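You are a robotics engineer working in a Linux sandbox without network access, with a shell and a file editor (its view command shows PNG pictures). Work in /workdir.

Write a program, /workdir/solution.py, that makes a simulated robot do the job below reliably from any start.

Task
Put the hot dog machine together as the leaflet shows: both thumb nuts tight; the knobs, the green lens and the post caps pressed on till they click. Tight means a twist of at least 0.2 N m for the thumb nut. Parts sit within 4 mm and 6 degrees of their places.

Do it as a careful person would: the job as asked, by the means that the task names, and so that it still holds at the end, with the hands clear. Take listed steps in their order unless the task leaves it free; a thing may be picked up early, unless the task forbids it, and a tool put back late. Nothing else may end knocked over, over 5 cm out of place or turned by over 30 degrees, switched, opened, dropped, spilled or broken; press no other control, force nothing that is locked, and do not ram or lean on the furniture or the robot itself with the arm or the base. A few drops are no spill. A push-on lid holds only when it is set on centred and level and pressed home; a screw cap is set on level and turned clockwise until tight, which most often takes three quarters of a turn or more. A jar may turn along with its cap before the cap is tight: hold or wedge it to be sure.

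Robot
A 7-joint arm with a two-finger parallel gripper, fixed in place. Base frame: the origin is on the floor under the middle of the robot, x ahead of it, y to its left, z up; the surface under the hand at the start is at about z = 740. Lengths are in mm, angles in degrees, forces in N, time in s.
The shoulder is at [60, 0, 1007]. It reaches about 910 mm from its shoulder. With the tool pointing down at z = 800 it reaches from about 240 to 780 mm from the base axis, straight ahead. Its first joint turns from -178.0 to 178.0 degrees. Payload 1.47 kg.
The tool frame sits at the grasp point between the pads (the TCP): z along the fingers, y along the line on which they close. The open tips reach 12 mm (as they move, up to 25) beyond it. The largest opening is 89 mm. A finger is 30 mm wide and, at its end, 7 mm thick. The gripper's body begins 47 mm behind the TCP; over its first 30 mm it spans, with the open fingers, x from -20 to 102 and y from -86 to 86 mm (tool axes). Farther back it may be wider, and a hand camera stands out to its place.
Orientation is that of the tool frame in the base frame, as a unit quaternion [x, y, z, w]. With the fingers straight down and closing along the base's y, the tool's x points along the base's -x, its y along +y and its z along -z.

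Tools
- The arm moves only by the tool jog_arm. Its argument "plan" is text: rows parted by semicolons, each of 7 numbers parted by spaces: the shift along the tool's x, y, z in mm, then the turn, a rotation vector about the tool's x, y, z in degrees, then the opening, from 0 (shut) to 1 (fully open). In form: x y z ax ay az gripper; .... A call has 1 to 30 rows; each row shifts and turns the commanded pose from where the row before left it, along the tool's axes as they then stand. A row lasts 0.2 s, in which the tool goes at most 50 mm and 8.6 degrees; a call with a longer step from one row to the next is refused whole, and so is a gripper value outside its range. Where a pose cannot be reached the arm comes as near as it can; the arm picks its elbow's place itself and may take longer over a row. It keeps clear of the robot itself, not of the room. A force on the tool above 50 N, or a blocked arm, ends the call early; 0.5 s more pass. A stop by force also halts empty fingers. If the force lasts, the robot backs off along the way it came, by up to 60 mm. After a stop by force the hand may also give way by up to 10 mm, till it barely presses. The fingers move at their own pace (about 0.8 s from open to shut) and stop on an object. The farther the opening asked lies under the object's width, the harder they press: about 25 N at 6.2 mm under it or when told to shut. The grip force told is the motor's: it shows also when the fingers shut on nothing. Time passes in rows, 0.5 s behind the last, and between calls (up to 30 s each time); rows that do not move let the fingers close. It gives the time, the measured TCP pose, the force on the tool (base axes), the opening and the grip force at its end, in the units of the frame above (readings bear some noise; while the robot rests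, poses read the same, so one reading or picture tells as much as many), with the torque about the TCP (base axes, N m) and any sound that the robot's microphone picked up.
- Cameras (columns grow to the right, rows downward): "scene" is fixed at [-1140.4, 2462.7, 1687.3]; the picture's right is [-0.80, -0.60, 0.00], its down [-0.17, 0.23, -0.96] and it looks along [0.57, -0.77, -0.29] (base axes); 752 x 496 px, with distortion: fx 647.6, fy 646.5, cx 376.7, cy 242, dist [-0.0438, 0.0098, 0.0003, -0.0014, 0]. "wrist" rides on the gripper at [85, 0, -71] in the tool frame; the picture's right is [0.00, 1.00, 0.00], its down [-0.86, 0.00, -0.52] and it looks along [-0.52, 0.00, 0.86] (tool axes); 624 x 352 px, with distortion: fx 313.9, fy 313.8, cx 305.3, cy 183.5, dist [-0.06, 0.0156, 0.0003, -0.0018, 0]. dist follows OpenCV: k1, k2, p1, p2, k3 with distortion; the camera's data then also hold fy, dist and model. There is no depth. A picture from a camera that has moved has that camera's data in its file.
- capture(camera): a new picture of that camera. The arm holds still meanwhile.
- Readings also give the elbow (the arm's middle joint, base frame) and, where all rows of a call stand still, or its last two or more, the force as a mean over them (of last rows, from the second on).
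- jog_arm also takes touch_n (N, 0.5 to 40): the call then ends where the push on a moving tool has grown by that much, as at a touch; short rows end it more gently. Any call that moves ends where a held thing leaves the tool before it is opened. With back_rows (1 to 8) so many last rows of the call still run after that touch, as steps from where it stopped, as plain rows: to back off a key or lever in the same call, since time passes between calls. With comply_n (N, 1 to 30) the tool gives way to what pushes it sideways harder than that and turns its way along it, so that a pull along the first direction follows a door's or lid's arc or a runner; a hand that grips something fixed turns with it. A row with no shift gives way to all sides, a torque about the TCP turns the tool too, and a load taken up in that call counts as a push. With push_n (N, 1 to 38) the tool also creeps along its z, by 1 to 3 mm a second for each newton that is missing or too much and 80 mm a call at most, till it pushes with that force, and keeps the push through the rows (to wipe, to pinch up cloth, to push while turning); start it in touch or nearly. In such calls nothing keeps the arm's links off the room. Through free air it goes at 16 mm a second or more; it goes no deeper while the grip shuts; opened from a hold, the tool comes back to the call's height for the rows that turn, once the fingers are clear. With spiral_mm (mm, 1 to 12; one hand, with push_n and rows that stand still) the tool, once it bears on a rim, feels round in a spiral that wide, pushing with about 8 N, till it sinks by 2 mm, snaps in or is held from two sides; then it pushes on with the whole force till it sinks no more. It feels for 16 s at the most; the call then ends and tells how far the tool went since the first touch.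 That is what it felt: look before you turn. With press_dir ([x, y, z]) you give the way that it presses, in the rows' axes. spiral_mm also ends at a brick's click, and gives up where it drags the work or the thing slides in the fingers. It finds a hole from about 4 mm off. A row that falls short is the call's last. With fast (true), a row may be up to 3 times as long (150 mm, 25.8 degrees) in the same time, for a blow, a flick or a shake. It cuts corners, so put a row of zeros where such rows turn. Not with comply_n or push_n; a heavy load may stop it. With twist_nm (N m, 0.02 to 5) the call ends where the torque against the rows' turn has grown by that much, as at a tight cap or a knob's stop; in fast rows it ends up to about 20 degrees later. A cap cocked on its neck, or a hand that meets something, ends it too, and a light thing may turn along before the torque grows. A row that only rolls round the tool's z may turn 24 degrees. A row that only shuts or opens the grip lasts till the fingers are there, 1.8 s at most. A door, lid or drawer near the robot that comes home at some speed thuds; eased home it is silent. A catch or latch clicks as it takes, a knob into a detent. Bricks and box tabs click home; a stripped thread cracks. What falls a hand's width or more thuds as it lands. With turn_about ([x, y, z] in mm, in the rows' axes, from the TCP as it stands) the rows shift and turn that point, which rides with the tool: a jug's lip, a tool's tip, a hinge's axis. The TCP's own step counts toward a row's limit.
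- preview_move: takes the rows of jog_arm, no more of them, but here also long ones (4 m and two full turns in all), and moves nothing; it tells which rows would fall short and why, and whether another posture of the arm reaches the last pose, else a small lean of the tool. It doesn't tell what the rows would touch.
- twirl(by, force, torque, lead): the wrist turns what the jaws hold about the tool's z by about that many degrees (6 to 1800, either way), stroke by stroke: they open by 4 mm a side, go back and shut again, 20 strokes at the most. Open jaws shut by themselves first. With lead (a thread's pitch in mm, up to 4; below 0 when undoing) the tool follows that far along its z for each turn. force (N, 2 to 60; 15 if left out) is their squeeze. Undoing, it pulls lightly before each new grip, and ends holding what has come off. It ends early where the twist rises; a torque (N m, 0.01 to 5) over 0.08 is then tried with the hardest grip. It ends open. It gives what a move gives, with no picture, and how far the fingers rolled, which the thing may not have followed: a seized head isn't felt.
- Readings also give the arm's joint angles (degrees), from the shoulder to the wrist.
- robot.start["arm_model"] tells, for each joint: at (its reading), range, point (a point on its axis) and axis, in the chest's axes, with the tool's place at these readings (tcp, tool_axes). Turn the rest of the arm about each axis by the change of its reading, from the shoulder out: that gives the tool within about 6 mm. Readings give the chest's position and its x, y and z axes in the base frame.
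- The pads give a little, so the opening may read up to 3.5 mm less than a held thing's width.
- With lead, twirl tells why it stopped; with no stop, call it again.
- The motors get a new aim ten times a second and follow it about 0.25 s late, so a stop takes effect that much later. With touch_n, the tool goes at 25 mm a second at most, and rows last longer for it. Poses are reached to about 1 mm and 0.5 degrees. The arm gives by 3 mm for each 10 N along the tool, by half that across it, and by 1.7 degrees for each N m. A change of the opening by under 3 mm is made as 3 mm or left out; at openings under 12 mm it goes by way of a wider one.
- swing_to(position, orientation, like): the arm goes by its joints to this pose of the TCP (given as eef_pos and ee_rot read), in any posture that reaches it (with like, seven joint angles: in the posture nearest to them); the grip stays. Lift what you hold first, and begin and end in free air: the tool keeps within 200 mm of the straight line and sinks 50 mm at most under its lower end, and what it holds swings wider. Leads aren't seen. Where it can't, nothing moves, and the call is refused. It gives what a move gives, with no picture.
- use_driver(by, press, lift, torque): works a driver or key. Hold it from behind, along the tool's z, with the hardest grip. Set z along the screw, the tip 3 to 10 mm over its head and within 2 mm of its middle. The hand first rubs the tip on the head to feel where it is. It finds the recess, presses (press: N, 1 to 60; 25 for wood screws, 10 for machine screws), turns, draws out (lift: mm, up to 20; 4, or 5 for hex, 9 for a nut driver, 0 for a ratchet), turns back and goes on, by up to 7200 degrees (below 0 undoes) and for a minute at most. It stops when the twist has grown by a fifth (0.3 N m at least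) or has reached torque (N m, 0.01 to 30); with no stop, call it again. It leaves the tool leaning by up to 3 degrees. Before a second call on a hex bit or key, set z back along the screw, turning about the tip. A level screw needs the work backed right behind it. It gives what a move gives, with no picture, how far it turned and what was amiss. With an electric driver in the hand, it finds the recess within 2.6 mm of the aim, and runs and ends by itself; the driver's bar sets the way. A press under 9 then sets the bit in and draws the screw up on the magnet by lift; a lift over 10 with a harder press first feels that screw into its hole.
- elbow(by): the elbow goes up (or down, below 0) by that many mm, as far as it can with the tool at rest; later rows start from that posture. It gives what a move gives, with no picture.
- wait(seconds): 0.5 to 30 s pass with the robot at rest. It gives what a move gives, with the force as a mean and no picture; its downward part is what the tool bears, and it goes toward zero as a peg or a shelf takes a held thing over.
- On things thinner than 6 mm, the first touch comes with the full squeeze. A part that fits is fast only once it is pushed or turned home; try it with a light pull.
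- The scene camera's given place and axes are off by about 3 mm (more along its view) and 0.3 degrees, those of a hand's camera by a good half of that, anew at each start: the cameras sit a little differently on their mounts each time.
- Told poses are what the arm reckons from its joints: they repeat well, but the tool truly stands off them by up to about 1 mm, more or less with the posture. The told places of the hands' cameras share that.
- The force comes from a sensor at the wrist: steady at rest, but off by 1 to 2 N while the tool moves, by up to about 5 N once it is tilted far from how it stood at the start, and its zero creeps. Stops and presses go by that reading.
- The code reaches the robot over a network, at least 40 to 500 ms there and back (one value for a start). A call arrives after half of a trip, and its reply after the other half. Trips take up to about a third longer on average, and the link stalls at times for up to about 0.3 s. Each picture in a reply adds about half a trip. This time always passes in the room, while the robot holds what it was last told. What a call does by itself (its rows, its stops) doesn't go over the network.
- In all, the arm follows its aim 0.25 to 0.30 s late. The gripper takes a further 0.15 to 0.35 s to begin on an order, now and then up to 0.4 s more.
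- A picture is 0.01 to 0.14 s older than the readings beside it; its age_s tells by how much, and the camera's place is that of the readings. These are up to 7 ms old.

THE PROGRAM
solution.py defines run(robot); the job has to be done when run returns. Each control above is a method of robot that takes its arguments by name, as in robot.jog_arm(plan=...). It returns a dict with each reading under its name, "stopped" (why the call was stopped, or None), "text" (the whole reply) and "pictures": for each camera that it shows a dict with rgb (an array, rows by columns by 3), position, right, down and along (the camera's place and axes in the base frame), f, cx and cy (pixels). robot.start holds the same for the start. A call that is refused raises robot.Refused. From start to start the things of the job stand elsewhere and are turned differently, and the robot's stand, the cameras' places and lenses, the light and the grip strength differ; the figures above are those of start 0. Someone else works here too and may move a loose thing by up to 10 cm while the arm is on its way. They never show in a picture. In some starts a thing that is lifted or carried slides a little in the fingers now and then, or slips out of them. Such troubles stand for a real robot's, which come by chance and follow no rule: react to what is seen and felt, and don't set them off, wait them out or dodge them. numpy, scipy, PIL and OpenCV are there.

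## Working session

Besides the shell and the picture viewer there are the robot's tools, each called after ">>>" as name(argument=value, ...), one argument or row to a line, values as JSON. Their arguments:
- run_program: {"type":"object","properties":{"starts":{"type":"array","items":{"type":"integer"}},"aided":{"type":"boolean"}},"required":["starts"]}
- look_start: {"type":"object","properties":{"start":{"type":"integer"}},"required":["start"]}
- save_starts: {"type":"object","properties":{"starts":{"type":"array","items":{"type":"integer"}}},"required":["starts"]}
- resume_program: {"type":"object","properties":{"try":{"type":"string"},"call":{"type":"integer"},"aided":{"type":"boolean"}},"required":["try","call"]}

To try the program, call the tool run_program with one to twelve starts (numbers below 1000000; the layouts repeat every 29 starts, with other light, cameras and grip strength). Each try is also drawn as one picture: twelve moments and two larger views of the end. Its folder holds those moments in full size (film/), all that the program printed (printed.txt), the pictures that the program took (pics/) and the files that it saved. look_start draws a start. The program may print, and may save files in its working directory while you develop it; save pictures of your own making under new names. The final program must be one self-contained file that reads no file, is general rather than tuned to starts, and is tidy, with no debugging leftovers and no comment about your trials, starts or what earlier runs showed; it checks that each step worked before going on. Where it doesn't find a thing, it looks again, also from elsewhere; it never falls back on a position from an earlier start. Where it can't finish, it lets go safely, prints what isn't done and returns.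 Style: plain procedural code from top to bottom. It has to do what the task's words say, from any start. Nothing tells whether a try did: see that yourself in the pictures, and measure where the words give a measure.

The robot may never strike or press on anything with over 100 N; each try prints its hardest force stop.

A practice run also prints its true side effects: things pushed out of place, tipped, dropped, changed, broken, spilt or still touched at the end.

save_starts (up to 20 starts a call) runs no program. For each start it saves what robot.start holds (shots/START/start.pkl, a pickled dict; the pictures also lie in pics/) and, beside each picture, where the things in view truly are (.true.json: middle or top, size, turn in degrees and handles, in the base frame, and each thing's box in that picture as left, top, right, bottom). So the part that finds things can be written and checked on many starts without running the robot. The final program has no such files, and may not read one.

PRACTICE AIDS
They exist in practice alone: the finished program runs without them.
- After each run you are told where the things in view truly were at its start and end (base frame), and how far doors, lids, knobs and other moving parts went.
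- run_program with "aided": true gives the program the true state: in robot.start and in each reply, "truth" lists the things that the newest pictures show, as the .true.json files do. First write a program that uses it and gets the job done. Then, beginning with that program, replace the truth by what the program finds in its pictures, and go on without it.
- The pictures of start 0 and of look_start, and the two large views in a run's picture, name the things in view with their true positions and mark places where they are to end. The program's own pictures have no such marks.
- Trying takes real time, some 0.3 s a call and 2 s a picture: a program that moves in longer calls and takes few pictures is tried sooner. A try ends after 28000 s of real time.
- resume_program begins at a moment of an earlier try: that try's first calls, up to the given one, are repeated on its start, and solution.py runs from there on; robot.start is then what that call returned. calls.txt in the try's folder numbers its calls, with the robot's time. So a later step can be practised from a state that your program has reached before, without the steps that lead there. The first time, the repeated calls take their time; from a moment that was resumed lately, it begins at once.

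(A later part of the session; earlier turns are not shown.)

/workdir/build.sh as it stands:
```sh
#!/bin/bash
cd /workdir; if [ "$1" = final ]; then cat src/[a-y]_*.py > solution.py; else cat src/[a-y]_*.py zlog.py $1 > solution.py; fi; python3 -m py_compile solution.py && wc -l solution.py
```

```bash
cd /workdir && cat src/e_plan.py src/f_survey.py zlog.py tmp/drops.py
```

```text
# ---------------------------------------------------------------- grips

# Where a part is gripped: its width there, the middle of the grip in the part's frame, and the camera's side.
SITES = {
    'tray': [(12, (0, 0, 16), 0)],
    'strip': [(12, (x, 0, 21), 0) for x in (24, -24)],
    'roller': [(24, (x, 0, 0), 0) for x in (0, 25, -25)],
    'cover': [(42, (0, 7, 18), side) for side in (0, 180)],
    'nut': [(25.4, (0, 0, 9.2), 0)],
    'lens': [(16, (0, 0, 5.4), 0)],
    'knob': [(33.6, (0, 0, 7.2), 0)],
    'post': [(18, (0, 0, 130), side) for side in (0, 180)],
    'pane': [(4, (0, 0, 92), 0)],
    'cap': [(25, (0, 0, 7.2), 0)],
}
# More sites, which only serve to bring a part nearer or to set it upright.
SPARE_SITES = {
    'strip': [(12, (x, 0, 19), 0) for x in (56, -56)] + [(24.4, (x, 0, 22), 90) for x in (18, -18, 54, -54)],
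    'roller': [(24, (x, 0, 0), 0) for x in (50, -50)],
    'cover': [(42, (x, 7, 18), side) for x in (55, -55) for side in (0, 180)],
}
LYING_POST_SITES = [(18, (0, 0, z), 0) for z in (90, 110)]
# How high above its seat a part first meets the machine, and how high it stands once it has found its way in.
ENTRY = {'tray': 26, 'strip': 10, 'roller': 12, 'cover': 36, 'nut': 13, 'lens': 9, 'knob': 12, 'post': 22, 'pane': 124, 'cap': 11}
ENTERED = {'cover': 4.5, 'nut': 6, 'knob': 4, 'lens': 4, 'cap': 2.5}
PAD = np.stack(np.meshgrid(np.arange(-12.5, 13), [1], np.arange(-30, -2)), -1).reshape(-1, 3)


def same_turns(part):
    """The turns that leave a part as it was; which way the groove of a lying post faces is not known."""
    step = 15 if part.kind in ROUND else {'cover': 360, 'post': 360 if part.square else 90}.get(part.kind, 180)
    return [turn(z=angle) @ turn(x=roll) for angle in range(0, 360, step) for roll in ((0, -10, 10, -20, 20) if part.kind == 'roller' else (0,))]


@lru_cache(None)
def grips_at(kind, site, pitch):
    """The grips on a site at one pitch: their cost, the tool's pose in the part's frame, and the gaps that leave the part free."""
    (width, spot, side), grips = site, []
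    pads = [PAD * [1, s * (width / 2 - 0.35), 1] + [0, 0, tip_depth(width)] for s in (-1, 1)]
    for bite, aside in product((8, 6.7, 5.4, 3.6, 2, 0.5), (0, 9, -9)):
        hand = shift(*spot) @ downward(side, pitch) @ shift(aside, 0, bite - tip_depth(width))
        area = min((distance_to(SHAPES[kind], moved(hand, pad)) < 0).sum() for pad in pads)
        gaps = [gap for gap in (8, 5, 3.5, 2.2) if area > 9 and distance_to(SHAPES[kind], moved(hand, hand_points(width + 2 * gap))).min() > 0.5]
        if gaps:
            grips.append((70 / area ** 0.5 + 0.7 * (8 - bite) + abs(aside) / 4 + abs(spot[0]) / 5, hand, gaps))
    return grips


def through_pane(tool, part):
    """Whether the camera sees what is between the fingers only dimly, through the pane."""
    ends = np.array([(tool @ CAMERA)[:3, 3], (tool @ shift(z=20))[:3, 3]])
    return any(hidden(SHAPES['pane'], local[1:], local[0])[0]
               for local in (moved(np.linalg.inv(thing.pose), ends) for thing in now.things if thing.kind == 'pane' and thing is not part))


def best_pose(poses, part, width, gaps, floor, load=np.zeros((0, 3))):
    """Of the poses, the handiest for the hand opened round the part: its cost, the pose and the opening."""
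    ranked = [((wrist_roll(pose) / 130) ** 2 + lean_of(pose) / 4 + 5 * through_pane(pose, part) + now.chance.uniform(0, now.daring), pose)
              for pose in poses if lean_of(pose) < 62 and in_reach(pose, 4) and over_table(pose, width) > floor]
    best = None
    for (cost, pose), gap in product(sorted(ranked, key=lambda option: option[0]), gaps):
        cost += 10 / (gap + 0.5) - 10 / (max(gaps) + 0.5)
        if not best or cost + 1 < best[0]:
            room = clearance(pose, np.vstack([hand_points(width + 2 * gap), load]), [part])
            if room > 0.3 and (not best or cost + 9 / (1 + room) < best[0]):
                best = cost + 9 / (1 + room), pose, width + 2 * gap
    return best


def best_put(part, hand, width, targets, on_table):
    """The handiest of the targets for a part in this grip: its cost and the part's pose."""
    rise = shift(z=ENTERED.get(part.kind, 0) + 1.5)
    load = moved(np.linalg.inv(hand), skin_of(part.kind) if on_table else np.zeros((0, 3)))
    put = best_pose([rise @ target @ hand for target in targets], part, width, (1.5,), -3, load)
    return put and (put[0], np.linalg.inv(rise) @ put[1] @ np.linalg.inv(hand))


def plan_grip(part, targets, on_table):
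    """The handiest grip that suits both the part where it lies and one of the targets."""
    picks, options, best = [part.pose @ same for same in same_turns(part)], [], None
    sites = LYING_POST_SITES if part.kind == 'post' and not part.square else SITES[part.kind] + SPARE_SITES.get(part.kind, []) * on_table
    for site, pitch in product(sites, np.arange(-180, 180, 7.5)):
        leans = [min(lean_of(pose @ downward(site[2], pitch)) for pose in poses) for poses in (picks, targets)]
        if leans[0] < 54 and leans[1] < (61 if on_table or tilt_of(part.pose) > 45 else 31):
            options += [(cost + sum(leans) / 4, cost, site[0], hand, gaps) for cost, hand, gaps in grips_at(part.kind, site, pitch)]
    for least, cost, width, hand, gaps in sorted(options, key=lambda option: option[0]):
        if best and least + 5 > best.cost:
            break
        pick = best_pose([pose @ hand for pose in picks], part, width, gaps, 1.2)
        put = pick and best_put(part, hand, width, targets, on_table)
        if put and (not best or cost + pick[0] + put[0] < best.cost):
            best = SimpleNamespace(cost=cost + pick[0] + put[0], part=part, width=width, opening=pick[2], hand=hand,
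                                   pick=np.linalg.inv(part.pose) @ pick[1], place=put[1])
    return best


def plan_fitting(part, place):
    return plan_grip(part, [place @ same for same in same_turns(part)], False)


def table_spots(kind, tilts):
    """Poses for a part on the patch of table that the tray has left free."""
    return [resting(kind, now.free_patch @ frame(x, 0, 0, angle) @ (turn(x=tilt) if kind == 'strip' else turn(y=tilt)))
            for x, angle, tilt in product((0, -50, 50), range(0, 360, 30), tilts)]


def upright_tilts(part):
    """The tilts to set a part down with, the best first: it falls upright from them, but one on its head goes on its side."""
    if part.kind == 'post' or (part.kind in ROUND and tilt_of(part.pose) > 115):
        return [(90, -90), (100, -100)]
    return [(0,)] + [(12, -12)] * (part.kind in ROUND + ('strip',)) + [(24, -24)] * (part.kind in ROUND)


def plan_setting_down(part):
    """A plan that brings the part nearer, and nearer to upright."""
    return next(filter(None, (plan_grip(part, table_spots(part.kind, tilts), True) for tilts in upright_tilts(part))), None)


def places():
    """Where the parts belong in the machine's frame, in the order of the leaflet."""
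    return ([('tray', frame(z=50))]
            + [('strip', frame(s * 135.3, 0, 75, 90)) for s in (-1, 1)]
            + [('roller', frame(0, y, 95)) for y in range(-72, 73, 36)]
            + [('cover', frame(s * 150.6, 0, 85, s * 90)) for s in (-1, 1)]
            + [('nut', frame(s * 150.6, 0, 108)) for s in (-1, 1)]
            + [('lens', frame(0, -138, 54))]
            + [('knob', frame(s * 60, -138, 57)) for s in (-1, 1)]
            + [('post', frame(s * 148, -113, 55, 90 + s * 90)) for s in (-1, 1)]
            + [('pane', frame(0, -113, 81))]
            + [('cap', frame(s * 148, -113, 196.4)) for s in (-1, 1)])


# ---------------------------------------------------------------- looking round

def camera_pose(spot, side, pitch):
    return shift(*spot) @ downward(side, pitch) @ shift(*-CAMERA[:3, 3])


def look_from(pose, opening=FULL_OPENING):
    """A picture from the pose, or from as much higher as leaves the hand room."""
    while clearance(drawn_in(pose), hand_points(opening)) < 10:
        pose = shift(z=10) @ pose
    go_to(drawn_in(pose))
    if now.grip != opening:
        set_grip(opening)
    return take_view()


def varied(amount):
    """Nothing at first; after mishaps, a growing share of the amount, either way."""
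    return now.chance.uniform(-amount, amount) * now.daring / 5


def look_at(spot, distance):
    """Pictures of a spot from above and from two sides."""
    views = []
    for side, pitch in ((100, 0), (0, 22), (-100, 0)):
        side += bearing(spot) + varied(40)
        views.append(look_from(camera_pose(spot - distance * (downward(side, pitch) @ turn(y=-22))[:3, 2], side, pitch)))
    return views


def look_round(angles, radius, pitch):
    """Pictures from high above, on an arc round the shoulder."""
    travel(drawn_in(shift(z=max(1130 - now.aim[2, 3], 0)) @ now.aim))
    set_grip(FULL_OPENING)
    views = []
    for angle in np.add(angles, varied(13)):
        pose = camera_pose(moved(frame(*SHOULDER[:2], 1230, angle), np.array([radius - abs(varied(160)), 0, 0])), angle, pitch)
        if not swing(pose):
            travel(pose)
        views.append(take_view())
    return views


def look_over_table():
    return look_round(now.ahead + np.array([42, 0, -42]), 470, 16) + look_round(now.ahead + np.arange(-65, 66, 26), 620, 28)


def table_chart(views):
    return chart(views, moved(frame(*SHOULDER, now.ahead), np.array([400, 0, 0])), 900, 4)


def look_over_machine():
    """Pictures of the machine from several sides and heights."""
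    machine, views = now.machine.pose, []
    for side, pitch, out in ((90, 14, 50), (0, 8, 100), (-90, 14, 50)):
        spot = moved(frame(*machine[:2, 3], 1100, now.ahead + side), np.array([out, 0, 0]))
        views.append(look_from(camera_pose(spot, now.ahead + side, pitch)))
    along = yaw_of(machine)
    for x, y, side, pitch in ((-150, -60, along + 180, 0), (-150, -20, now.ahead, 14), (150, -20, now.ahead, 14), (190, -60, along, 14)):
        pose = camera_pose(moved(machine, np.array([x, y, 250.0])), side, pitch)
        if in_reach(pose, 4) and clearance(pose, hand_points(FULL_OPENING)) > 10:
            views.append(look_from(pose))
    return views


def find_machine():
    views = []
    for angles in ((-30, 30), (75, -75), (-120, 120)):
        views += look_round(angles, 450, 16)
        now.table_colour = np.median([view.image[:100] for view in views], (0, 1, 2))
        for score, pose in islice(candidates(chart(views, SHOULDER, 750, 6), LOOKS['machine']), 1):
            if score > 0.2:
                now.machine = new_thing('machine', pose)
                now.things.append(now.machine)
                now.machine.pose, _ = fit(views, now.machine, flat_spread('machine', 8), (9, 7, 5, 3, 2))
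                now.ahead = bearing(pose[:3, 3]) + (yaw_of(now.machine.pose) - bearing(pose[:3, 3])) % 180 - 90
                return
    raise Mishap('the machine was not found')


def find_standing(views, kind, least):
    """Looks for the posts or the pane in their holder, and in their places in the machine."""
    poses = [thing.pose @ slot for thing in now.things if thing.kind == 'holder' for slot in HOLDER_SLOTS[kind]]
    for pose in poses + [now.machine.pose @ place for other, place in places() if other == kind]:
        thing = new_thing(kind, pose)
        thing.pose, quality = fit(views, thing, STANDING_SPREAD[kind])
        if missing(kind) and quality > least and all(other.kind != kind or apart(other.pose, pose) > 20 for other in now.things):
            thing.examined = pose[2, 3] > TABLE + 40
            now.things.append(thing)


def missing(kind):
    return sum(other == kind for other, _ in places()) - sum(thing.kind == kind for thing in now.things)


def find_parts(area, kind, least):
    """Finds those parts of a kind that stand or lie as they usually do."""
    if kind in HOLDER_SLOTS:
        holders = [thing for thing in now.things if thing.kind == 'holder']
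        if find(area, 'holder', 1):
            now.things = [thing for thing in now.things if not any(thing is holder for holder in holders)]
        find_standing(area.views, kind, least)
    else:
        find(area, kind, missing(kind), (0, 12) if kind == 'roller' else (0,))


def survey():
    """Finds the machine, the camera's true place on its mount, and all that stands on the table."""
    now.things, now.mount = [new_thing('stand', frame(*SHOULDER[:2], TABLE))], np.eye(4)
    find_machine()
    views = look_over_table()
    now.machine.pose, _ = fit(views, now.machine, flat_spread('machine'), mount_spread=MOUNT_SPREAD)
    spots = moved(frame(*now.machine.pose[:3, 3], now.ahead), np.array(list(product(range(-60, 380, 20), range(-500, 500, 20), [0]))))
    shown = [(view, spots[in_sight(view, spots)]) for view in views]
    now.table_colour = np.median(np.vstack([sample(view.image, project(view, seen)[None])[0] for view, seen in shown if len(seen)]), 0)
    area = table_chart(views)
    for kind, least in (('leaflet', 0.25), ('rack', 0.03)):
        free = (new_thing(kind, pose) for score, pose in candidates(area, LOOKS[kind]) if score > least)
        now.things += islice((thing for thing in free if not overlaps(thing)), 1)
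    for kind in sorted(SITES, key=lambda kind: kind not in HOLDER_SLOTS):
        find_parts(area, kind, 0.15)
    now.outline = cv2.convexHull(np.vstack([moved(thing.pose, skin_of(thing.kind))[:, :2] for thing in now.things[1:]]).astype(np.float32))
    now.machine.pose, quality = fit(views + look_over_machine(), now.machine, flat_spread('machine'), (5, 4, 3, 2, 1.5, 1.5),
                                    mount_spread=MOUNT_SPREAD)
    if quality < 0.5:
        raise Mishap('the machine was not seen clearly')
    return True


def examine(kind, middle):
    """Sees from near by how a part lies round a middle, and adds it to the known ones if it is there."""
    size = np.linalg.norm(np.subtract(*bounds(kind)))
    quality, part = settle(look_at(middle[:3, 3], 160 + size / 2), kind, middle)
    if quality > 0.45:
        part.examined = True
        now.things.append(part)
    return quality > 0.45


def look_for(kind, spot):
    """Looks for a missing part round the spot where it was last known, or else all over the table; tells whether it was found."""
    area = table_chart(look_over_table()) if spot is None else chart(look_at(np.r_[spot[:2], TABLE + 30], 380), spot, 300, 3)
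    lacking = missing(kind)
    if kind in HOLDER_SLOTS:
        find_parts(area, kind, 0.35)
    return missing(kind) < lacking or kind in LIES and any(examine(kind, middle) for middle in islice(sift(area, kind, spot), 4))


def loose(kind):
    return [thing for thing in now.things if thing.kind == kind and not thing.done]




# ===== dev instrumentation =====
import pickle,sys,time,traceback
np.set_printoptions(precision=1,suppress=True,linewidth=220)
LOG=[];LINES=[];NCALL=[0]
def note(*a): LINES.append('%3d %4.0f '%(NCALL[0],now.reply['time_s'])+' '.join(str(x) for x in a))
def _who(n=2): return sys._getframe(n).f_code.co_name
class _Rob:
    def __init__(s,r): s.r=r;s.start=r.start;s.Refused=r.Refused
    def __getattr__(s,k):
        f=getattr(s.r,k)
        def g(**kw):
            try: r=f(**kw)
            except s.Refused as e:
                note('   REFUSED',k,str(e)[:80],np.array(now.reply['joint angles']),now.aim[:3,3].round());raise
            NCALL[0]+=1
            if k!='capture':
                ex={a:b for a,b in r.items() if a in('heard','fingers rolled','strokes','the tool went since the first touch')}
                if r['stopped'] and not('touch_n' in kw and 'force on the tool changed' in r['stopped']) or ex or 'out of reach' in r['text'] or 'push_n' in kw: note('   .',k,{a:b for a,b in kw.items() if a in('touch_n','push_n','spiral_mm','by')},(r['stopped'] or '')[:90],'REACH' if 'out of reach' in r['text'] else '',ex,'F',r['contact_force'],'M',r['moment'],'open',r['opening'])
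            return r
        return g
def take_view():
    r=now.robot.capture(camera='wrist');v=make_view(r['pictures']['wrist'],now.reply['eef_pos'],now.reply['opening'])
    tag='%s/%s %s'%(_who(),_who(3),now.target.kind if now.target else '')
    pic=dict(r['pictures']['wrist']);pic['rgb']=cv2.imencode('.jpg',np.asarray(pic['rgb'])[...,::-1],[1,97,cv2.IMWRITE_JPEG_SAMPLING_FACTOR,cv2.IMWRITE_JPEG_SAMPLING_FACTOR_444])[1]
    LOG.append(dict(tag=tag,call=NCALL[0],pic=pic,tool=v.tool,opening=v.opening,mount=now.mount,truth=r.get('truth'),colour=getattr(now,'table_colour',None),patch=now.free_patch,grip=now.grip,aim=now.aim,joints=now.reply['joint angles'],
        things=[(t.kind,v.tool@now.grasp if t is now.held else t.pose,t is now.held,t.done) for t in now.things],square=[t.square for t in now.things]));v.n=len(LOG)-1
    return v
_fit=fit
def fit(views,thing,spread,*a,**k):
    p0=k.get('start',thing.pose);p,q=_fit(views,thing,spread,*a,**k)
    if _who() not in('find','settle','sift') and _who(3)!='<genexpr>': note('  fit',_who(),thing.kind,'v%d'%views[-1].n,step_between(p0,p),'q%.2f'%q)
    return p,q
_find=find
def find(area,kind,wanted,*a,**k):
    F=_find(area,kind,wanted,*a,**k);note(' find',kind,'%d/%d'%(len(F),wanted),[(t.pose[:3,3].round().astype(int).tolist(),round(yaw_of(t.pose))) for t in F])
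    if len(F)<wanted: print('find',kind,len(F),'of',wanted)
    return F
_exa=examine
def examine(kind,middle):
    r=_exa(kind,middle);p=now.things[-1];note(' examine',kind,middle[:3,3].round(),'v%d'%(len(LOG)-3),r,*((middle_of(kind,p.pose).round(),'yaw %.0f tilt %.0f'%(yaw_of(p.pose),tilt_of(p.pose)),p.square,'q%.2f'%LASTQ[0]) if r else ('q%.2f'%LASTQ[0],)))
    T=[t for t in LOG[-2]['truth'] or [] if t['name'].endswith(kind) and np.linalg.norm(t['centre']-middle[:3,3])<60]
    if T: note('     truth',[(t['centre'],t['yaw'],t['tilt']) for t in T])
    return r
LASTQ=[0];_set=settle
def settle(*a,**k):
    r=_set(*a,**k);LASTQ[0]=r[0];return r
_pick=pick_up
def pick_up(plan):
    note('==',plan.part.kind,'at',plan.part.pose[:3,3].round(),'cost %.1f open %.0f'%(plan.cost,plan.opening),'roll %.0f %.0f'%(wrist_roll(plan.part.pose@plan.pick),wrist_roll(plan.place@plan.hand)),'lean %.0f %.0f'%(lean_of(plan.part.pose@plan.pick),lean_of(plan.place@plan.hand)),_who());now.dev_place=plan.place
    _pick(plan);note('  held',now.reply['opening'],'F',now.reply['contact_force'])
_gt=groove_turn
def groove_turn(post):
    r=_gt(post);note('  groove',r);return r
def _after(name):
    f=globals()[name]
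    def g(*a,**k):
        r=f(*a,**k)
        if _who()=='press_on': note('  ',name,r,'excess %.1f'%(tool_pose()[2,3]-sys._getframe(1).f_locals['press'][2,3]))
        if now.held and _who()!='pick_up': note('  ',name,r,step_between(now.dev_place,tool_pose()@now.grasp))
        if name=='holds_twist': note('  twist',r,now.reply['moment'],'z %.1f'%(tool_pose()[2,3]-25-now.dev_place[2,3]))
        return r
    globals()[name]=g
for _n in('feel_down','push_down'): _after(_n)
_Mis=Mishap.__init__
def _mi(s,*a): _Mis(s,*a);note('!! MISHAP',*a,'tool',tool_pose()[:3,3].round(),'open',now.reply['opening'])
Mishap.__init__=_mi
_run=run
def run(robot):
    now.reply=robot.start;t0=time.process_time()
    try: _run(_Rob(robot))
    except Exception: print(traceback.format_exc()[-900:])
    finally:
        print('done',sum(t.done for t in now.things),'calls',NCALL[0],'pics',len(LOG),'cpu %.0f'%(time.process_time()-t0))
        pickle.dump(LOG,open('log.pkl','wb'));open('notes.txt','w').write('\n'.join(LINES)+'\n')

# ---- dev harness: forced drops
import random
DROP=dict(left={},rng=random.Random(),every=1)
_move=move
def move(poses,stride=45.0):
    if now.held and stride==24 and _who(3)=='fit_part' and DROP['left'].get(now.held.kind,0)>0:
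        DROP['left'][now.held.kind]-=1
        n=DROP['rng'].randint(1,max(1,len(poses)-2));_move(poses[:n],stride)
        note('@@ DROP',now.held.kind,'step %d/%d'%(n,len(poses)),(tool_pose()@now.grasp)[:3,3].round())
        w=now.width;now.grip=w+10;jog([np.zeros(6)]*3);follow([shift(z=20)@now.aim]);now.width=-50;set_grip(0)
        raise Mishap('forced drop')
    _move(poses,stride)
_survey=survey
def survey():
    _survey();DROP['rng'].seed(int(now.machine.pose[0,3]*1000));DROP['left']=dict(tray=1,strip=2,roller=2,cover=2,nut=2,lens=1,knob=2,post=1,cap=2)
```

```bash
cd /workdir && echo '
    return True' >> tmp/drops.py && tail -5 tmp/drops.py && ./build.sh
```

```text
_survey=survey
def survey():
    _survey();DROP['rng'].seed(int(now.machine.pose[0,3]*1000));DROP['left']=dict(tray=1,strip=2,roller=2,cover=2,nut=2,lens=1,knob=2,post=1,cap=2)

    return True
1504 solution.py
```

>>> run_program(
  starts=[0,3,5,19,23,8],
  aided=true,
)

```text
start 0: the program ran to its end; ended at 1654 s after 552 calls; force stops 0; side effects: none; picture: runs/023_start0/film.png
truly, at the start (base frame, mm): hot dog machine middle [375.0, 118.0, 800.0], turned -90.0 degrees; grease tray middle [410.0, -187.0, 753.0], turned -177.0 degrees; steel roller middle [368.0, 511.0, 764.0], turned -1.0 degrees; steel roller middle [367.0, 469.0, 764.0], turned -1.0 degrees; steel roller middle [365.0, 425.0, 764.0], turned -1.0 degrees; steel roller middle [364.0, 379.0, 764.0], turned -1.0 degrees; steel roller middle [363.0, 335.0, 764.0], turned -1.0 degrees; bearing strip middle [413.0, 700.0, 754.0], turned 80.0 degrees; bearing cover middle [404.0, -323.0, 751.0], turned -86.0 degrees; guard post middle [583.0, 334.0, 823.0], turned 96.0 degrees; bearing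 strip middle [349.0, 600.0, 754.0], turned 88.0 degrees; bearing cover middle [380.0, -388.0, 751.0], turned -90.0 degrees; guard post middle [624.0, -38.0, 823.0], turned -84.0 degrees; guard pane middle [606.0, 148.0, 804.0], turned -84.0 degrees; thumb nut middle [558.0, -469.0, 747.0], turned 118.0 degrees; heat knob middle [671.0, -139.0, 750.0], turned 147.0 degrees
truly, at the end (base frame, mm): hot dog machine middle [375.0, 118.0, 800.0], turned -90.0 degrees; grease tray middle [408.0, 118.0, 803.0], turned -90.0 degrees; steel roller middle [442.0, 118.0, 835.0], turned 90.0 degrees; steel roller middle [406.0, 117.0, 835.0], turned 90.0 degrees; steel roller middle [370.0, 117.0, 835.0], turned 90.0 degrees; steel roller middle [335.0, 118.0, 835.0], turned 90.0 degrees; steel roller middle [479.0, 116.0, 835.0], turned 90.0 degrees; bearing cover middle [408.0, 261.0, 836.0], turned 90.0 degrees; guard post middle [294.0, -30.0, 870.0], turned -90.0 degrees; bearing strip middle [407.0, 253.0, 829.0], turned 90.0 degrees; bearing cover middle [408.0, -26.0, 836.0], turned -90.0 degrees; guard post middle [295.0, 266.0, 870.0], turned 90.0 degrees; guard pane middle [294.0, 118.0, 877.0], turned -90.0 degrees; thumb nut middle [408.0, 269.0, 855.0], turned -173.0 degrees; heat knob middle [269.0, 58.0, 807.0], turned 178.0 degrees; post cap middle [294.0, -30.0, 945.0], turned -23.0 degrees
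The hot dog machine is put together.
done 20 calls 551 pics 72 cpu 125

start 3: the program ran to its end; ended at 3037 s after 1080 calls; force stops 0; side effects: none; picture: runs/023_start3/film.png
truly, at the start (base frame, mm): hot dog machine middle [399.0, 1.0, 800.0], turned -89.0 degrees; grease tray middle [408.0, -282.0, 753.0], turned -1.0 degrees; steel roller middle [403.0, 416.0, 764.0], turned 1.0 degrees; steel roller middle [403.0, 374.0, 764.0], turned 1.0 degrees; steel roller middle [403.0, 330.0, 764.0], turned 1.0 degrees; steel roller middle [404.0, 284.0, 764.0], turned 1.0 degrees; steel roller middle [404.0, 240.0, 764.0], turned 1.0 degrees; bearing strip middle [354.0, 496.0, 754.0], turned 88.0 degrees; bearing cover middle [374.0, -408.0, 751.0], turned -93.0 degrees; guard post middle [572.0, 148.0, 823.0], turned 93.0 degrees; bearing strip middle [353.0, 568.0, 754.0], turned 113.0 degrees; bearing cover middle [373.0, -486.0, 751.0], turned -92.0 degrees; guard post middle [591.0, -226.0, 823.0], turned -87.0 degrees; guard pane middle [584.0, -39.0, 804.0], turned -87.0 degrees; thumb nut middle [796.0, -248.0, 747.0], turned 29.0 degrees; heat knob middle [555.0, -420.0, 750.0], turned -3.0 degrees
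truly, at the end (base frame, mm): hot dog machine middle [399.0, 1.0, 800.0], turned -89.0 degrees; grease tray middle [432.0, 1.0, 803.0], turned -90.0 degrees; steel roller middle [503.0, 1.0, 835.0], turned -89.0 degrees; steel roller middle [466.0, 3.0, 835.0], turned -89.0 degrees; steel roller middle [430.0, 3.0, 835.0], turned -89.0 degrees; steel roller middle [394.0, 2.0, 835.0], turned -89.0 degrees; steel roller middle [358.0, 2.0, 835.0], turned -89.0 degrees; bearing strip middle [432.0, -134.0, 829.0], turned 90.0 degrees; bearing cover middle [431.0, 146.0, 836.0], turned 90.0 degrees; guard post middle [572.0, 148.0, 823.0], turned 93.0 degrees; bearing strip middle [429.0, 137.0, 829.0], turned 91.0 degrees; bearing cover middle [433.0, -142.0, 836.0], turned -90.0 degrees; guard post middle [591.0, -226.0, 823.0], turned -87.0 degrees; guard pane middle [578.0, -39.0, 804.0], turned -87.0 degrees; thumb nut middle [432.0, -149.0, 855.0], turned 4.0 degrees; heat knob middle [292.0, 60.0, 807.0], turned 59.0 degrees
Trouble: the nut is not where it was
Trouble: the arm was stopped on its way
Trouble: no knob was found
Trouble: there is no way to grip the knob
Trouble: no knob was found
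Trouble: there is no way to grip the knob
Trouble: there is no way to grip the knob
Trouble: there is no way to grip the knob
Trouble: no knob was found
Trouble: no knob was found
Trouble: no knob was found
Trouble: no knob was found
Trouble: no knob was found
Not done: knob, post, post, pane, cap, cap
done 14 calls 1074 pics 279 cpu 979

start 5: the program ran to its end; ended at 1887 s after 739 calls; force stops 1, the hardest at 50 N; side effects: none; picture: runs/023_start5/film.png
truly, at the start (base frame, mm): hot dog machine middle [345.0, -201.0, 800.0], turned 44.0 degrees; grease tray middle [157.0, -400.0, 753.0], turned -46.0 degrees; steel roller middle [694.0, 42.0, 764.0], turned -58.0 degrees; steel roller middle [659.0, 20.0, 764.0], turned -58.0 degrees; steel roller middle [621.0, -3.0, 764.0], turned -58.0 degrees; steel roller middle [582.0, -28.0, 764.0], turned -58.0 degrees; steel roller middle [545.0, -51.0, 764.0], turned -58.0 degrees; bearing strip middle [785.0, 159.0, 754.0], turned -138.0 degrees; bearing cover middle [33.0, -483.0, 751.0], turned -122.0 degrees; guard post middle [631.0, -225.0, 823.0], turned 45.0 degrees; bearing strip middle [849.0, 6.0, 754.0], turned -129.0 degrees; bearing cover middle [3.0, -692.0, 751.0], turned 35.0 degrees; guard post middle [366.0, -489.0, 823.0], turned -135.0 degrees; guard pane middle [500.0, -359.0, 804.0], turned -135.0 degrees; heat knob middle [351.0, -607.0, 750.0], turned 9.0 degrees; lamp lens middle [472.0, -306.0, 747.0], turned -164.0 degrees
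truly, at the end (base frame, mm): hot dog machine middle [345.0, -201.0, 800.0], turned 44.0 degrees; grease tray middle [324.0, -177.0, 803.0], turned 44.0 degrees; steel roller middle [273.0, -126.0, 835.0], turned 44.0 degrees; steel roller middle [298.0, -152.0, 835.0], turned 44.0 degrees; steel roller middle [323.0, -177.0, 835.0], turned 44.0 degrees; steel roller middle [348.0, -204.0, 835.0], turned 44.0 degrees; steel roller middle [373.0, -229.0, 835.0], turned 44.0 degrees; bearing strip middle [225.0, -271.0, 829.0], turned -136.0 degrees; bearing cover middle [219.0, -277.0, 836.0], turned -136.0 degrees; guard post middle [508.0, -157.0, 870.0], turned 44.0 degrees; bearing cover middle [426.0, -78.0, 836.0], turned 44.0 degrees; guard post middle [293.0, -361.0, 870.0], turned -136.0 degrees; guard pane middle [400.0, -259.0, 877.0], turned -136.0 degrees; thumb nut middle [432.0, -73.0, 855.0], turned 109.0 degrees; heat knob middle [374.0, -318.0, 807.0], turned 25.0 degrees; post cap middle [508.0, -157.0, 945.0], turned 162.0 degrees
Trouble: the strip did not go in
Trouble: the cover is not where it was
Trouble: the post did not go in
find holder 0 of 1
The hot dog machine is put together.
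done 20 calls 739 pics 101 cpu 147

start 19: the program ran to its end; ended at 2550 s after 909 calls; force stops 0; side effects: none; picture: runs/023_start19/film.png
truly, at the start (base frame, mm): hot dog machine middle [387.0, -37.0, 800.0], turned -92.0 degrees; grease tray middle [432.0, -321.0, 753.0], turned 1.0 degrees; steel roller middle [516.0, 423.0, 752.0], turned -178.0 degrees; steel roller middle [421.0, 352.0, 764.0], turned -14.0 degrees; steel roller middle [410.0, 309.0, 764.0], turned -14.0 degrees; steel roller middle [399.0, 264.0, 764.0], turned -14.0 degrees; steel roller middle [389.0, 221.0, 764.0], turned -14.0 degrees; bearing strip middle [378.0, 555.0, 754.0], turned -108.0 degrees; bearing cover middle [422.0, -462.0, 751.0], turned 96.0 degrees; guard post middle [618.0, 79.0, 823.0], turned 88.0 degrees; bearing strip middle [452.0, 485.0, 754.0], turned -82.0 degrees; bearing cover middle [326.0, -619.0, 751.0], turned -19.0 degrees; guard post middle [606.0, -294.0, 823.0], turned -92.0 degrees; guard pane middle [614.0, -108.0, 804.0], turned -92.0 degrees; thumb nut middle [679.0, -413.0, 747.0], turned 50.0 degrees; heat knob middle [683.0, -126.0, 750.0], turned 143.0 degrees
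truly, at the end (base frame, mm): hot dog machine middle [387.0, -37.0, 800.0], turned -92.0 degrees; grease tray middle [419.0, -40.0, 803.0], turned -92.0 degrees; steel roller middle [490.0, -41.0, 835.0], turned 88.0 degrees; steel roller middle [454.0, -39.0, 835.0], turned -92.0 degrees; steel roller middle [418.0, -38.0, 835.0], turned -92.0 degrees; steel roller middle [382.0, -37.0, 835.0], turned -92.0 degrees; steel roller middle [346.0, -35.0, 835.0], turned -92.0 degrees; bearing cover middle [413.0, -182.0, 836.0], turned -92.0 degrees; guard post middle [618.0, 79.0, 823.0], turned 88.0 degrees; bearing strip middle [413.0, -174.0, 829.0], turned -92.0 degrees; bearing cover middle [425.0, 105.0, 836.0], turned 88.0 degrees; guard post middle [606.0, -295.0, 823.0], turned -92.0 degrees; guard pane middle [610.0, -108.0, 804.0], turned -92.0 degrees; thumb nut middle [425.0, 112.0, 855.0], turned 1.0 degrees; heat knob middle [284.0, 27.0, 807.0], turned 155.0 degrees; post cap middle [771.0, -228.0, 748.0], turned -149.0 degrees
Trouble: the arm was stopped on its way
Trouble: the arm was stopped on its way
Trouble: the arm was stopped on its way
Trouble: the arm was stopped on its way
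Trouble: no knob was found
Trouble: no knob was found
Trouble: no knob was found
Trouble: no knob was found
Trouble: there is no way to grip the knob
Trouble: no knob was found
Trouble: no knob was found
Trouble: no knob was found
Trouble: no knob was found
Trouble: no knob was found
Not done: knob, post, post, pane, cap, cap
done 14 calls 887 pics 228 cpu 630

start 23: the program ran to its end; ended at 1102 s after 486 calls; force stops 0; side effects: none; picture: runs/023_start23/film.png
truly, at the start (base frame, mm): hot dog machine middle [375.0, 194.0, 800.0], turned -92.0 degrees; grease tray middle [355.0, -80.0, 753.0], turned 0.0 degrees; steel roller middle [386.0, 612.0, 764.0], turned -1.0 degrees; steel roller middle [385.0, 570.0, 764.0], turned -1.0 degrees; steel roller middle [465.0, 524.0, 763.0], turned -2.0 degrees; steel roller middle [383.0, 480.0, 764.0], turned -1.0 degrees; steel roller middle [382.0, 436.0, 764.0], turned -1.0 degrees; bearing strip middle [383.0, 693.0, 754.0], turned -92.0 degrees; bearing cover middle [706.0, -224.0, 751.0], turned -121.0 degrees; guard post middle [585.0, 330.0, 823.0], turned 85.0 degrees; bearing strip middle [310.0, 766.0, 754.0], turned 117.0 degrees; bearing cover middle [341.0, -353.0, 751.0], turned 64.0 degrees; guard post middle [554.0, -43.0, 823.0], turned -95.0 degrees; guard pane middle [572.0, 144.0, 804.0], turned -95.0 degrees; thumb nut middle [551.0, -214.0, 747.0], turned -68.0 degrees; heat knob middle [679.0, 5.0, 750.0], turned -68.0 degrees
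truly, at the end (base frame, mm): hot dog machine middle [375.0, 194.0, 800.0], turned -92.0 degrees; grease tray middle [408.0, 193.0, 803.0], turned 88.0 degrees; steel roller middle [407.0, 193.0, 835.0], turned 88.0 degrees; steel roller middle [443.0, 191.0, 835.0], turned 88.0 degrees; steel roller middle [466.0, 524.0, 763.0], turned -2.0 degrees; steel roller middle [371.0, 194.0, 835.0], turned 88.0 degrees; steel roller middle [335.0, 196.0, 835.0], turned 88.0 degrees; bearing strip middle [401.0, 57.0, 829.0], turned 87.0 degrees; bearing cover middle [706.0, -224.0, 751.0], turned -121.0 degrees; guard post middle [585.0, 330.0, 823.0], turned 85.0 degrees; bearing strip middle [413.0, 328.0, 829.0], turned 88.0 degrees; bearing cover middle [341.0, -353.0, 751.0], turned 64.0 degrees; guard post middle [554.0, -43.0, 823.0], turned -95.0 degrees; guard pane middle [572.0, 144.0, 804.0], turned -95.0 degrees; thumb nut middle [551.0, -214.0, 747.0], turned -68.0 degrees; heat knob middle [679.0, 5.0, 750.0], turned -68.0 degrees
Trouble: the roller is not where it was
Trouble: no roller was found
Trouble: no roller was found
Trouble: no roller was found
Trouble: no roller was found
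Trouble: no roller was found
Trouble: no roller was found
Trouble: no roller was found
Trouble: no roller was found
Trouble: no roller was found
Trouble: no roller was found
Trouble: no roller was found
Not done: roller, cover, cover, nut, nut, lens, knob, knob, post, post, pane, cap, cap
done 7 calls 479 pics 143 cpu 384

start 8: the program ran to its end; ended at 2881 s after 1031 calls; force stops 0; side effects: none; picture: runs/023_start8/film.png
truly, at the start (base frame, mm): hot dog machine middle [422.0, 62.0, 800.0], turned -90.0 degrees; grease tray middle [401.0, -230.0, 753.0], turned 0.0 degrees; steel roller middle [435.0, 457.0, 764.0], turned 0.0 degrees; steel roller middle [435.0, 415.0, 764.0], turned 0.0 degrees; steel roller middle [435.0, 371.0, 764.0], turned 0.0 degrees; steel roller middle [435.0, 325.0, 764.0], turned 0.0 degrees; steel roller middle [435.0, 281.0, 764.0], turned 0.0 degrees; bearing strip middle [413.0, 522.0, 754.0], turned -97.0 degrees; bearing cover middle [381.0, -365.0, 751.0], turned -97.0 degrees; guard post middle [609.0, 218.0, 823.0], turned 89.0 degrees; bearing strip middle [486.0, 589.0, 754.0], turned -86.0 degrees; bearing cover middle [415.0, -466.0, 751.0], turned -93.0 degrees; guard post middle [600.0, -156.0, 823.0], turned -91.0 degrees; guard pane middle [607.0, 31.0, 804.0], turned -91.0 degrees; thumb nut middle [739.0, -205.0, 747.0], turned 33.0 degrees; heat knob middle [670.0, 110.0, 750.0], turned 168.0 degrees
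truly, at the end (base frame, mm): hot dog machine middle [422.0, 62.0, 800.0], turned -90.0 degrees; grease tray middle [455.0, 60.0, 803.0], turned 90.0 degrees; steel roller middle [526.0, 61.0, 835.0], turned 90.0 degrees; steel roller middle [489.0, 63.0, 835.0], turned 90.0 degrees; steel roller middle [417.0, 62.0, 835.0], turned 90.0 degrees; steel roller middle [381.0, 62.0, 835.0], turned 90.0 degrees; steel roller middle [453.0, 62.0, 835.0], turned 90.0 degrees; bearing cover middle [454.0, 206.0, 836.0], turned 90.0 degrees; guard post middle [612.0, 217.0, 823.0], turned 87.0 degrees; bearing strip middle [454.0, -73.0, 829.0], turned 90.0 degrees; bearing cover middle [454.0, -81.0, 836.0], turned -90.0 degrees; guard post middle [593.0, -156.0, 823.0], turned -93.0 degrees; guard pane middle [598.0, 31.0, 804.0], turned -93.0 degrees; thumb nut middle [454.0, -89.0, 855.0], turned 9.0 degrees; heat knob middle [670.0, 110.0, 750.0], turned 168.0 degrees; post cap middle [801.0, -253.0, 748.0], turned 110.0 degrees
Trouble: the fingers met something beside the lens
Trouble: the fingers met something beside the lens
Trouble: the knob is not where it was
Trouble: no knob was found
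Trouble: no knob was found
Trouble: no knob was found
Trouble: no knob was found
Trouble: no knob was found
Trouble: no knob was found
Trouble: no knob was found
Trouble: no knob was found
Trouble: there is no way to grip the knob
Trouble: no knob was found
Trouble: no knob was found
Not done: knob, post, post, pane, cap, cap
done 14 calls 1016 pics 277 cpu 871
```

```bash
cd /workdir; cat nt.sh; for s in 3 19 8; do echo "--- $s"; ./nt.sh 023_start$s 'knob|MISHAP|truth|lens' 200 | head -48; done
```

```text
#!/bin/bash
# nt.sh RUN [grep pattern]
sed -E 's/stopped in row/row/; s/the force on the tool changed by as much as was asked; the commanded p[a-z]*/TOUCH/; s/it sank and bears again, or is held from two sides; the commanded pose i/SANK/; s/the tool went since the first touch/went/; s/ jog_arm//; s/ \{\} / /; s/  +/ /g' /workdir/runs/$1/notes.txt | grep -E "${2:-.}" | cut -c1-${3:-190}
--- 3
 28 34 find lens 1/1 [([542, 569, 740], 0)]
 28 34 find knob 2/2 [([746, -470, 740], 0), ([556, -419, 740], 0)]
246 534 !! MISHAP the nut is not where it was tool [ 431. -583. 765.] open 41.2
268 579 truth [([477.0, -649.0, 747.0], -52.0, 0)]
325 877 !! MISHAP the arm was stopped on its way tool [ 442. -156. 912.] open 0.0
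345 916 truth [([399.0, -203.0, 747.0], 128.0, 180)]
378 986 truth [([444.0, -280.0, 747.0], -16.0, 0)]
417 1217 == lens at [542. 569. 740.] cost 30.1 open 32 roll 159 0 lean 8 8 fit_part
422 1231 fit refit lens v66 [ 1.8 -1. 0. 0. 0. 0. ] q0.81
427 1236 fit refit lens v67 [ 0.1 0.3 0. 0. 0. -0. ] q0.88
445 1276 == knob at [ 556. -419. 740.] cost 12.7 open 50 roll -5 1 lean 0 0 fit_part
451 1289 fit refit knob v68 [-0.8 -1.5 0. 0. 0. 0. ] q0.87
456 1294 fit refit knob v69 [-0.2 -0.1 0. 0. 0. 0. ] q0.80
470 1325 == knob at [ 746. -470. 740.] cost 39.0 open 50 roll 149 3 lean 38 38 do_step
475 1338 fit refit knob v70 [-0.2 -2.3 0. 0. 0. 0. ] q0.76
479 1343 fit refit knob v71 [ 0.1 -0.7 0. 0. 0. 0. ] q0.31
503 1414 examine knob [ 559. -143. 757.] v75 False q0.29
513 1439 examine knob [ 471. -151. 876.] v78 False q0.20
522 1465 examine knob [ 403. -151. 873.] v81 False q0.21
552 1544 examine knob [305. 31. 875.] v93 False q0.08
562 1572 examine knob [544. 127. 757.] v96 False q0.27
570 1594 examine knob [ 555. -126. 757.] v99 False q0.22
580 1621 examine knob [548. 75. 757.] v102 False q0.29
580 1621 !! MISHAP no knob was found tool [549. 91. 878.] open 88.8
613 1708 examine knob [560. -99. 757.] v114 True [564. -98. 757.] yaw -177 tilt 90 False q0.47
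613 1708 !! MISHAP there is no way to grip the knob tool [566. -86. 888.] open 88.8
633 1782 examine knob [548. -36. 757.] v120 False q0.27
665 1868 examine knob [547. 89. 757.] v132 False q0.30
675 1896 examine knob [551. -80. 757.] v135 False q0.30
685 1920 examine knob [ 558. -132. 757.] v138 False q0.33
685 1920 !! MISHAP no knob was found tool [ 561. -116. 878.] open 88.8
718 2001 examine knob [ 355. -132. 799.] v150 True [ 355. -132. 797.] yaw 172 tilt 63 False q0.71
718 2001 !! MISHAP there is no way to grip the knob tool [ 365. -121. 900.] open 88.8
756 2130 examine knob [363. 136. 789.] v165 True [365. 134. 788.] yaw 5 tilt 90 False q0.47
756 2130 !! MISHAP there is no way to grip the knob tool [370. 150. 891.] open 88.8
777 2213 examine knob [381. 105. 804.] v171 True [381. 101. 815.] yaw 1 tilt 83 False q0.47
777 2213 !! MISHAP there is no way to grip the knob tool [384. 120. 905.] open 88.8
795 2293 examine knob [363. 130. 881.] v177 False q0.28
825 2376 examine knob [537. 110. 757.] v189 False q0.24
835 2400 examine knob [551. -98. 757.] v192 False q0.33
842 2422 examine knob [ 552. -104. 757.] v195 False q0.27
851 2446 examine knob [ 466. -120. 879.] v198 False q0.25
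851 2446 !! MISHAP no knob was found tool [ 472. -105. 980.] open 88.8
882 2527 examine knob [497. 126. 797.] v210 False q0.36
889 2548 examine knob [550. -93. 757.] v213 False q0.25
899 2573 examine knob [545. 94. 757.] v216 False q0.33
908 2599 examine knob [ 501. -117. 883.] v219 False q0.30
908 2599 !! MISHAP no knob was found tool [ 512. -106. 984.] open 88.8
--- 19
 28 35 find lens 1/1 [([676, 18, 740], 0)]
 28 35 find knob 2/2 [([535, -545, 740], 0), ([684, -125, 740], 0)]
250 569 !! MISHAP the arm was stopped on its way tool [ 679. -383. 875.] open 0.0
271 615 truth [([675.0, -411.0, 747.0], 44.0, 0)]
283 645 !! MISHAP the arm was stopped on its way tool [ 664. -227. 897.] open 0.0
304 689 truth [([670.0, -260.0, 747.0], 21.0, 0)]
416 1241 == lens at [676. 18. 740.] cost 26.0 open 32 roll 28 6 lean 0 0 fit_part
419 1249 fit refit lens v66 [-0.4 -2. 0. 0. 0. -0. ] q0.78
423 1255 fit refit lens v67 [ 0.1 -0.2 0. 0. 0. -0. ] q0.61
436 1282 == knob at [ 684. -125. 740.] cost 13.1 open 50 roll 11 6 lean 0 0 fit_part
440 1292 fit refit knob v68 [-1. -1.6 0. 0. 0. 0. ] q0.85
445 1297 fit refit knob v69 [-0.7 0.1 0. 0. 0. 0. ] q0.83
458 1326 == knob at [ 535. -545. 740.] cost 18.9 open 50 roll 106 5 lean 8 8 fit_part
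464 1340 fit refit knob v70 [-2. -1.4 0. 0. 0. 0. ] q0.83
468 1345 fit refit knob v71 [-0. -0.9 0. 0. 0. -0. ] q0.75
471 1355 !! MISHAP the arm was stopped on its way tool [ 292. -248. 895.] open 0.0
491 1412 examine knob [ 222. -105. 757.] v75 False q0.21
515 1483 !! MISHAP the arm was stopped on its way tool [ 714. 117. 1034.] open 88.9
545 1560 examine knob [229. 184. 775.] v96 False q0.29
555 1597 examine knob [ 221. -213. 750.] v99 False q0.22
562 1624 examine knob [224. 180. 753.] v102 False q0.25
562 1624 !! MISHAP no knob was found tool [217. 194. 855.] open 88.9
593 1707 examine knob [295. -19. 868.] v114 False q0.02
601 1732 examine knob [350. 128. 882.] v117 False q0.18
601 1732 !! MISHAP no knob was found tool [343. 142. 983.] open 88.9
633 1822 examine knob [ 235. -172. 814.] v129 False q0.03
633 1822 !! MISHAP no knob was found tool [ 249. -164. 916.] open 88.9
664 1903 examine knob [291. 37. 878.] v141 False q0.06
664 1903 !! MISHAP no knob was found tool [288. 53. 980.] open 88.9
695 1989 examine knob [ 347. -143. 799.] v153 True [ 346. -143. 798.] yaw 2 tilt 95 False q0.54
695 1989 !! MISHAP there is no way to grip the knob tool [ 348. -128. 900.] open 88.9
710 2071 examine knob [ 333. -162. 880.] v159 False q0.36
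740 2152 examine knob [223. -88. 853.] v171 False q0.10
740 2152 !! MISHAP no knob was found tool [237. -81. 954.] open 88.9
773 2244 examine knob [288. -20. 880.] v183 False q0.01
773 2244 !! MISHAP no knob was found tool [300. -10. 982.] open 88.9
803 2330 examine knob [224. 129. 750.] v195 False q0.14
803 2330 !! MISHAP no knob was found tool [212. 138. 852.] open 88.9
836 2400 examine knob [ 481. -172. 787.] v207 False q0.00
845 2424 examine knob [ 520. -145. 757.] v210 False q0.30
845 2424 !! MISHAP no knob was found tool [ 523. -129. 868.] open 88.9
877 2515 examine knob [ 301. -253. 757.] v222 False q0.43
885 2541 examine knob [459. 84. 883.] v225 False q0.31
885 2541 !! MISHAP no knob was found tool [462. 98. 984.] open 88.9
--- 8
 28 35 find lens 1/1 [([659, 169, 740], 0)]
 28 35 find knob 2/2 [([355, -539, 740], 0), ([225, -228, 740], 0)]
314 985 == lens at [659. 169. 740.] cost 27.1 open 32 roll -45 1 lean 0 0 fit_part
317 992 fit refit lens v42 [-0.1 0.1 0. 0. 0. 0. ] q0.83
320 998 !! MISHAP the fingers met something beside the lens tool [667. 165. 778.] open 31.9
340 1042 examine lens [660. 169. 746.] v46 True [659. 169. 746.] yaw -1 tilt 0 True q0.87
340 1042 == lens at [659. 169. 740.] cost 27.6 open 32 roll -46 30 lean 0 0 fit_part
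343 1051 fit refit lens v49 [-0.4 0.1 0. 0. 0. 0. ] q0.83
347 1058 !! MISHAP the fingers met something beside the lens tool [667. 164. 778.] open 31.9
367 1100 examine lens [660. 169. 746.] v53 True [659. 169. 746.] yaw -4 tilt 0 True q0.86
367 1100 == lens at [659. 169. 740.] cost 29.5 open 32 roll -64 16 lean 0 0 fit_part
371 1109 fit refit lens v56 [ 0. 0.5 0. 0. 0. -0. ] q0.83
376 1115 fit refit lens v57 [-0.6 -0.1 0. 0. 0. -0. ] q0.78
390 1143 == knob at [ 355. -539. 740.] cost 12.7 open 50 roll 1 5 lean 0 0 fit_part
396 1156 fit refit knob v58 [-0.3 0.7 0. 0. 0. -0. ] q0.78
400 1161 fit refit knob v59 [-0.3 0.2 0. 0. 0. 0. ] q0.80
413 1194 == knob at [ 225. -228. 740.] cost 12.7 open 50 roll -6 -0 lean 0 0 fit_part
418 1204 fit refit knob v60 [-0.5 -1.6 0. 0. 0. -0. ] q0.14
418 1204 !! MISHAP the knob is not where it was tool [ 224. -228. 827.] open 50.4
436 1267 examine knob [ 358. -103. 874.] v64 False q0.20
468 1351 examine knob [569. -15. 757.] v76 False q0.25
478 1380 examine knob [572. -43. 757.] v79 False q0.26
485 1401 examine knob [569. 6. 757.] v82 False q0.28
494 1424 examine knob [570. 34. 757.] v85 False q0.31
494 1424 !! MISHAP no knob was found tool [572. 50. 888.] open 88.9
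524 1504 examine knob [579. -41. 757.] v97 False q0.35
533 1527 examine knob [400. -50. 798.] v100 False q0.30
541 1550 examine knob [294. 2. 873.] v103 False q0.00
550 1579 examine knob [ 223. -214. 757.] v106 False q0.13
550 1579 !! MISHAP no knob was found tool [ 238. -208. 858.] open 88.9
582 1660 examine knob [521. -69. 788.] v118 False q0.00
590 1682 examine knob [296. 5. 872.] v121 False q0.01
597 1706 examine knob [568. 2. 757.] v124 False q0.25
607 1733 examine knob [583. 117. 757.] v127 False q0.28
607 1733 !! MISHAP no knob was found tool [585. 132. 868.] open 88.9
638 1815 examine knob [296. -11. 873.] v139 False q0.00
645 1839 examine knob [564. -37. 790.] v142 False q0.31
645 1839 !! MISHAP no knob was found tool [568. -22. 891.] open 88.9
675 1919 examine knob [211. -92. 825.] v154 False q0.24
685 1948 examine knob [569. -11. 757.] v157 False q0.30
695 1975 examine knob [570. -55. 757.] v160 False q0.27
695 1975 !! MISHAP no knob was found tool [578. -41. 888.] open 88.9
728 2058 examine knob [561. -21. 757.] v172 False q0.37
737 2085 examine knob [ 211. -187. 800.] v175 False q0.04
747 2117 examine knob [560. -47. 750.] v178 False q0.26
747 2117 !! MISHAP no knob was found tool [561. -32. 892.] open 88.9
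779 2189 examine knob [373. -72. 795.] v190 False q0.04
787 2232 examine knob [227. 196. 763.] v193 False q0.20
```

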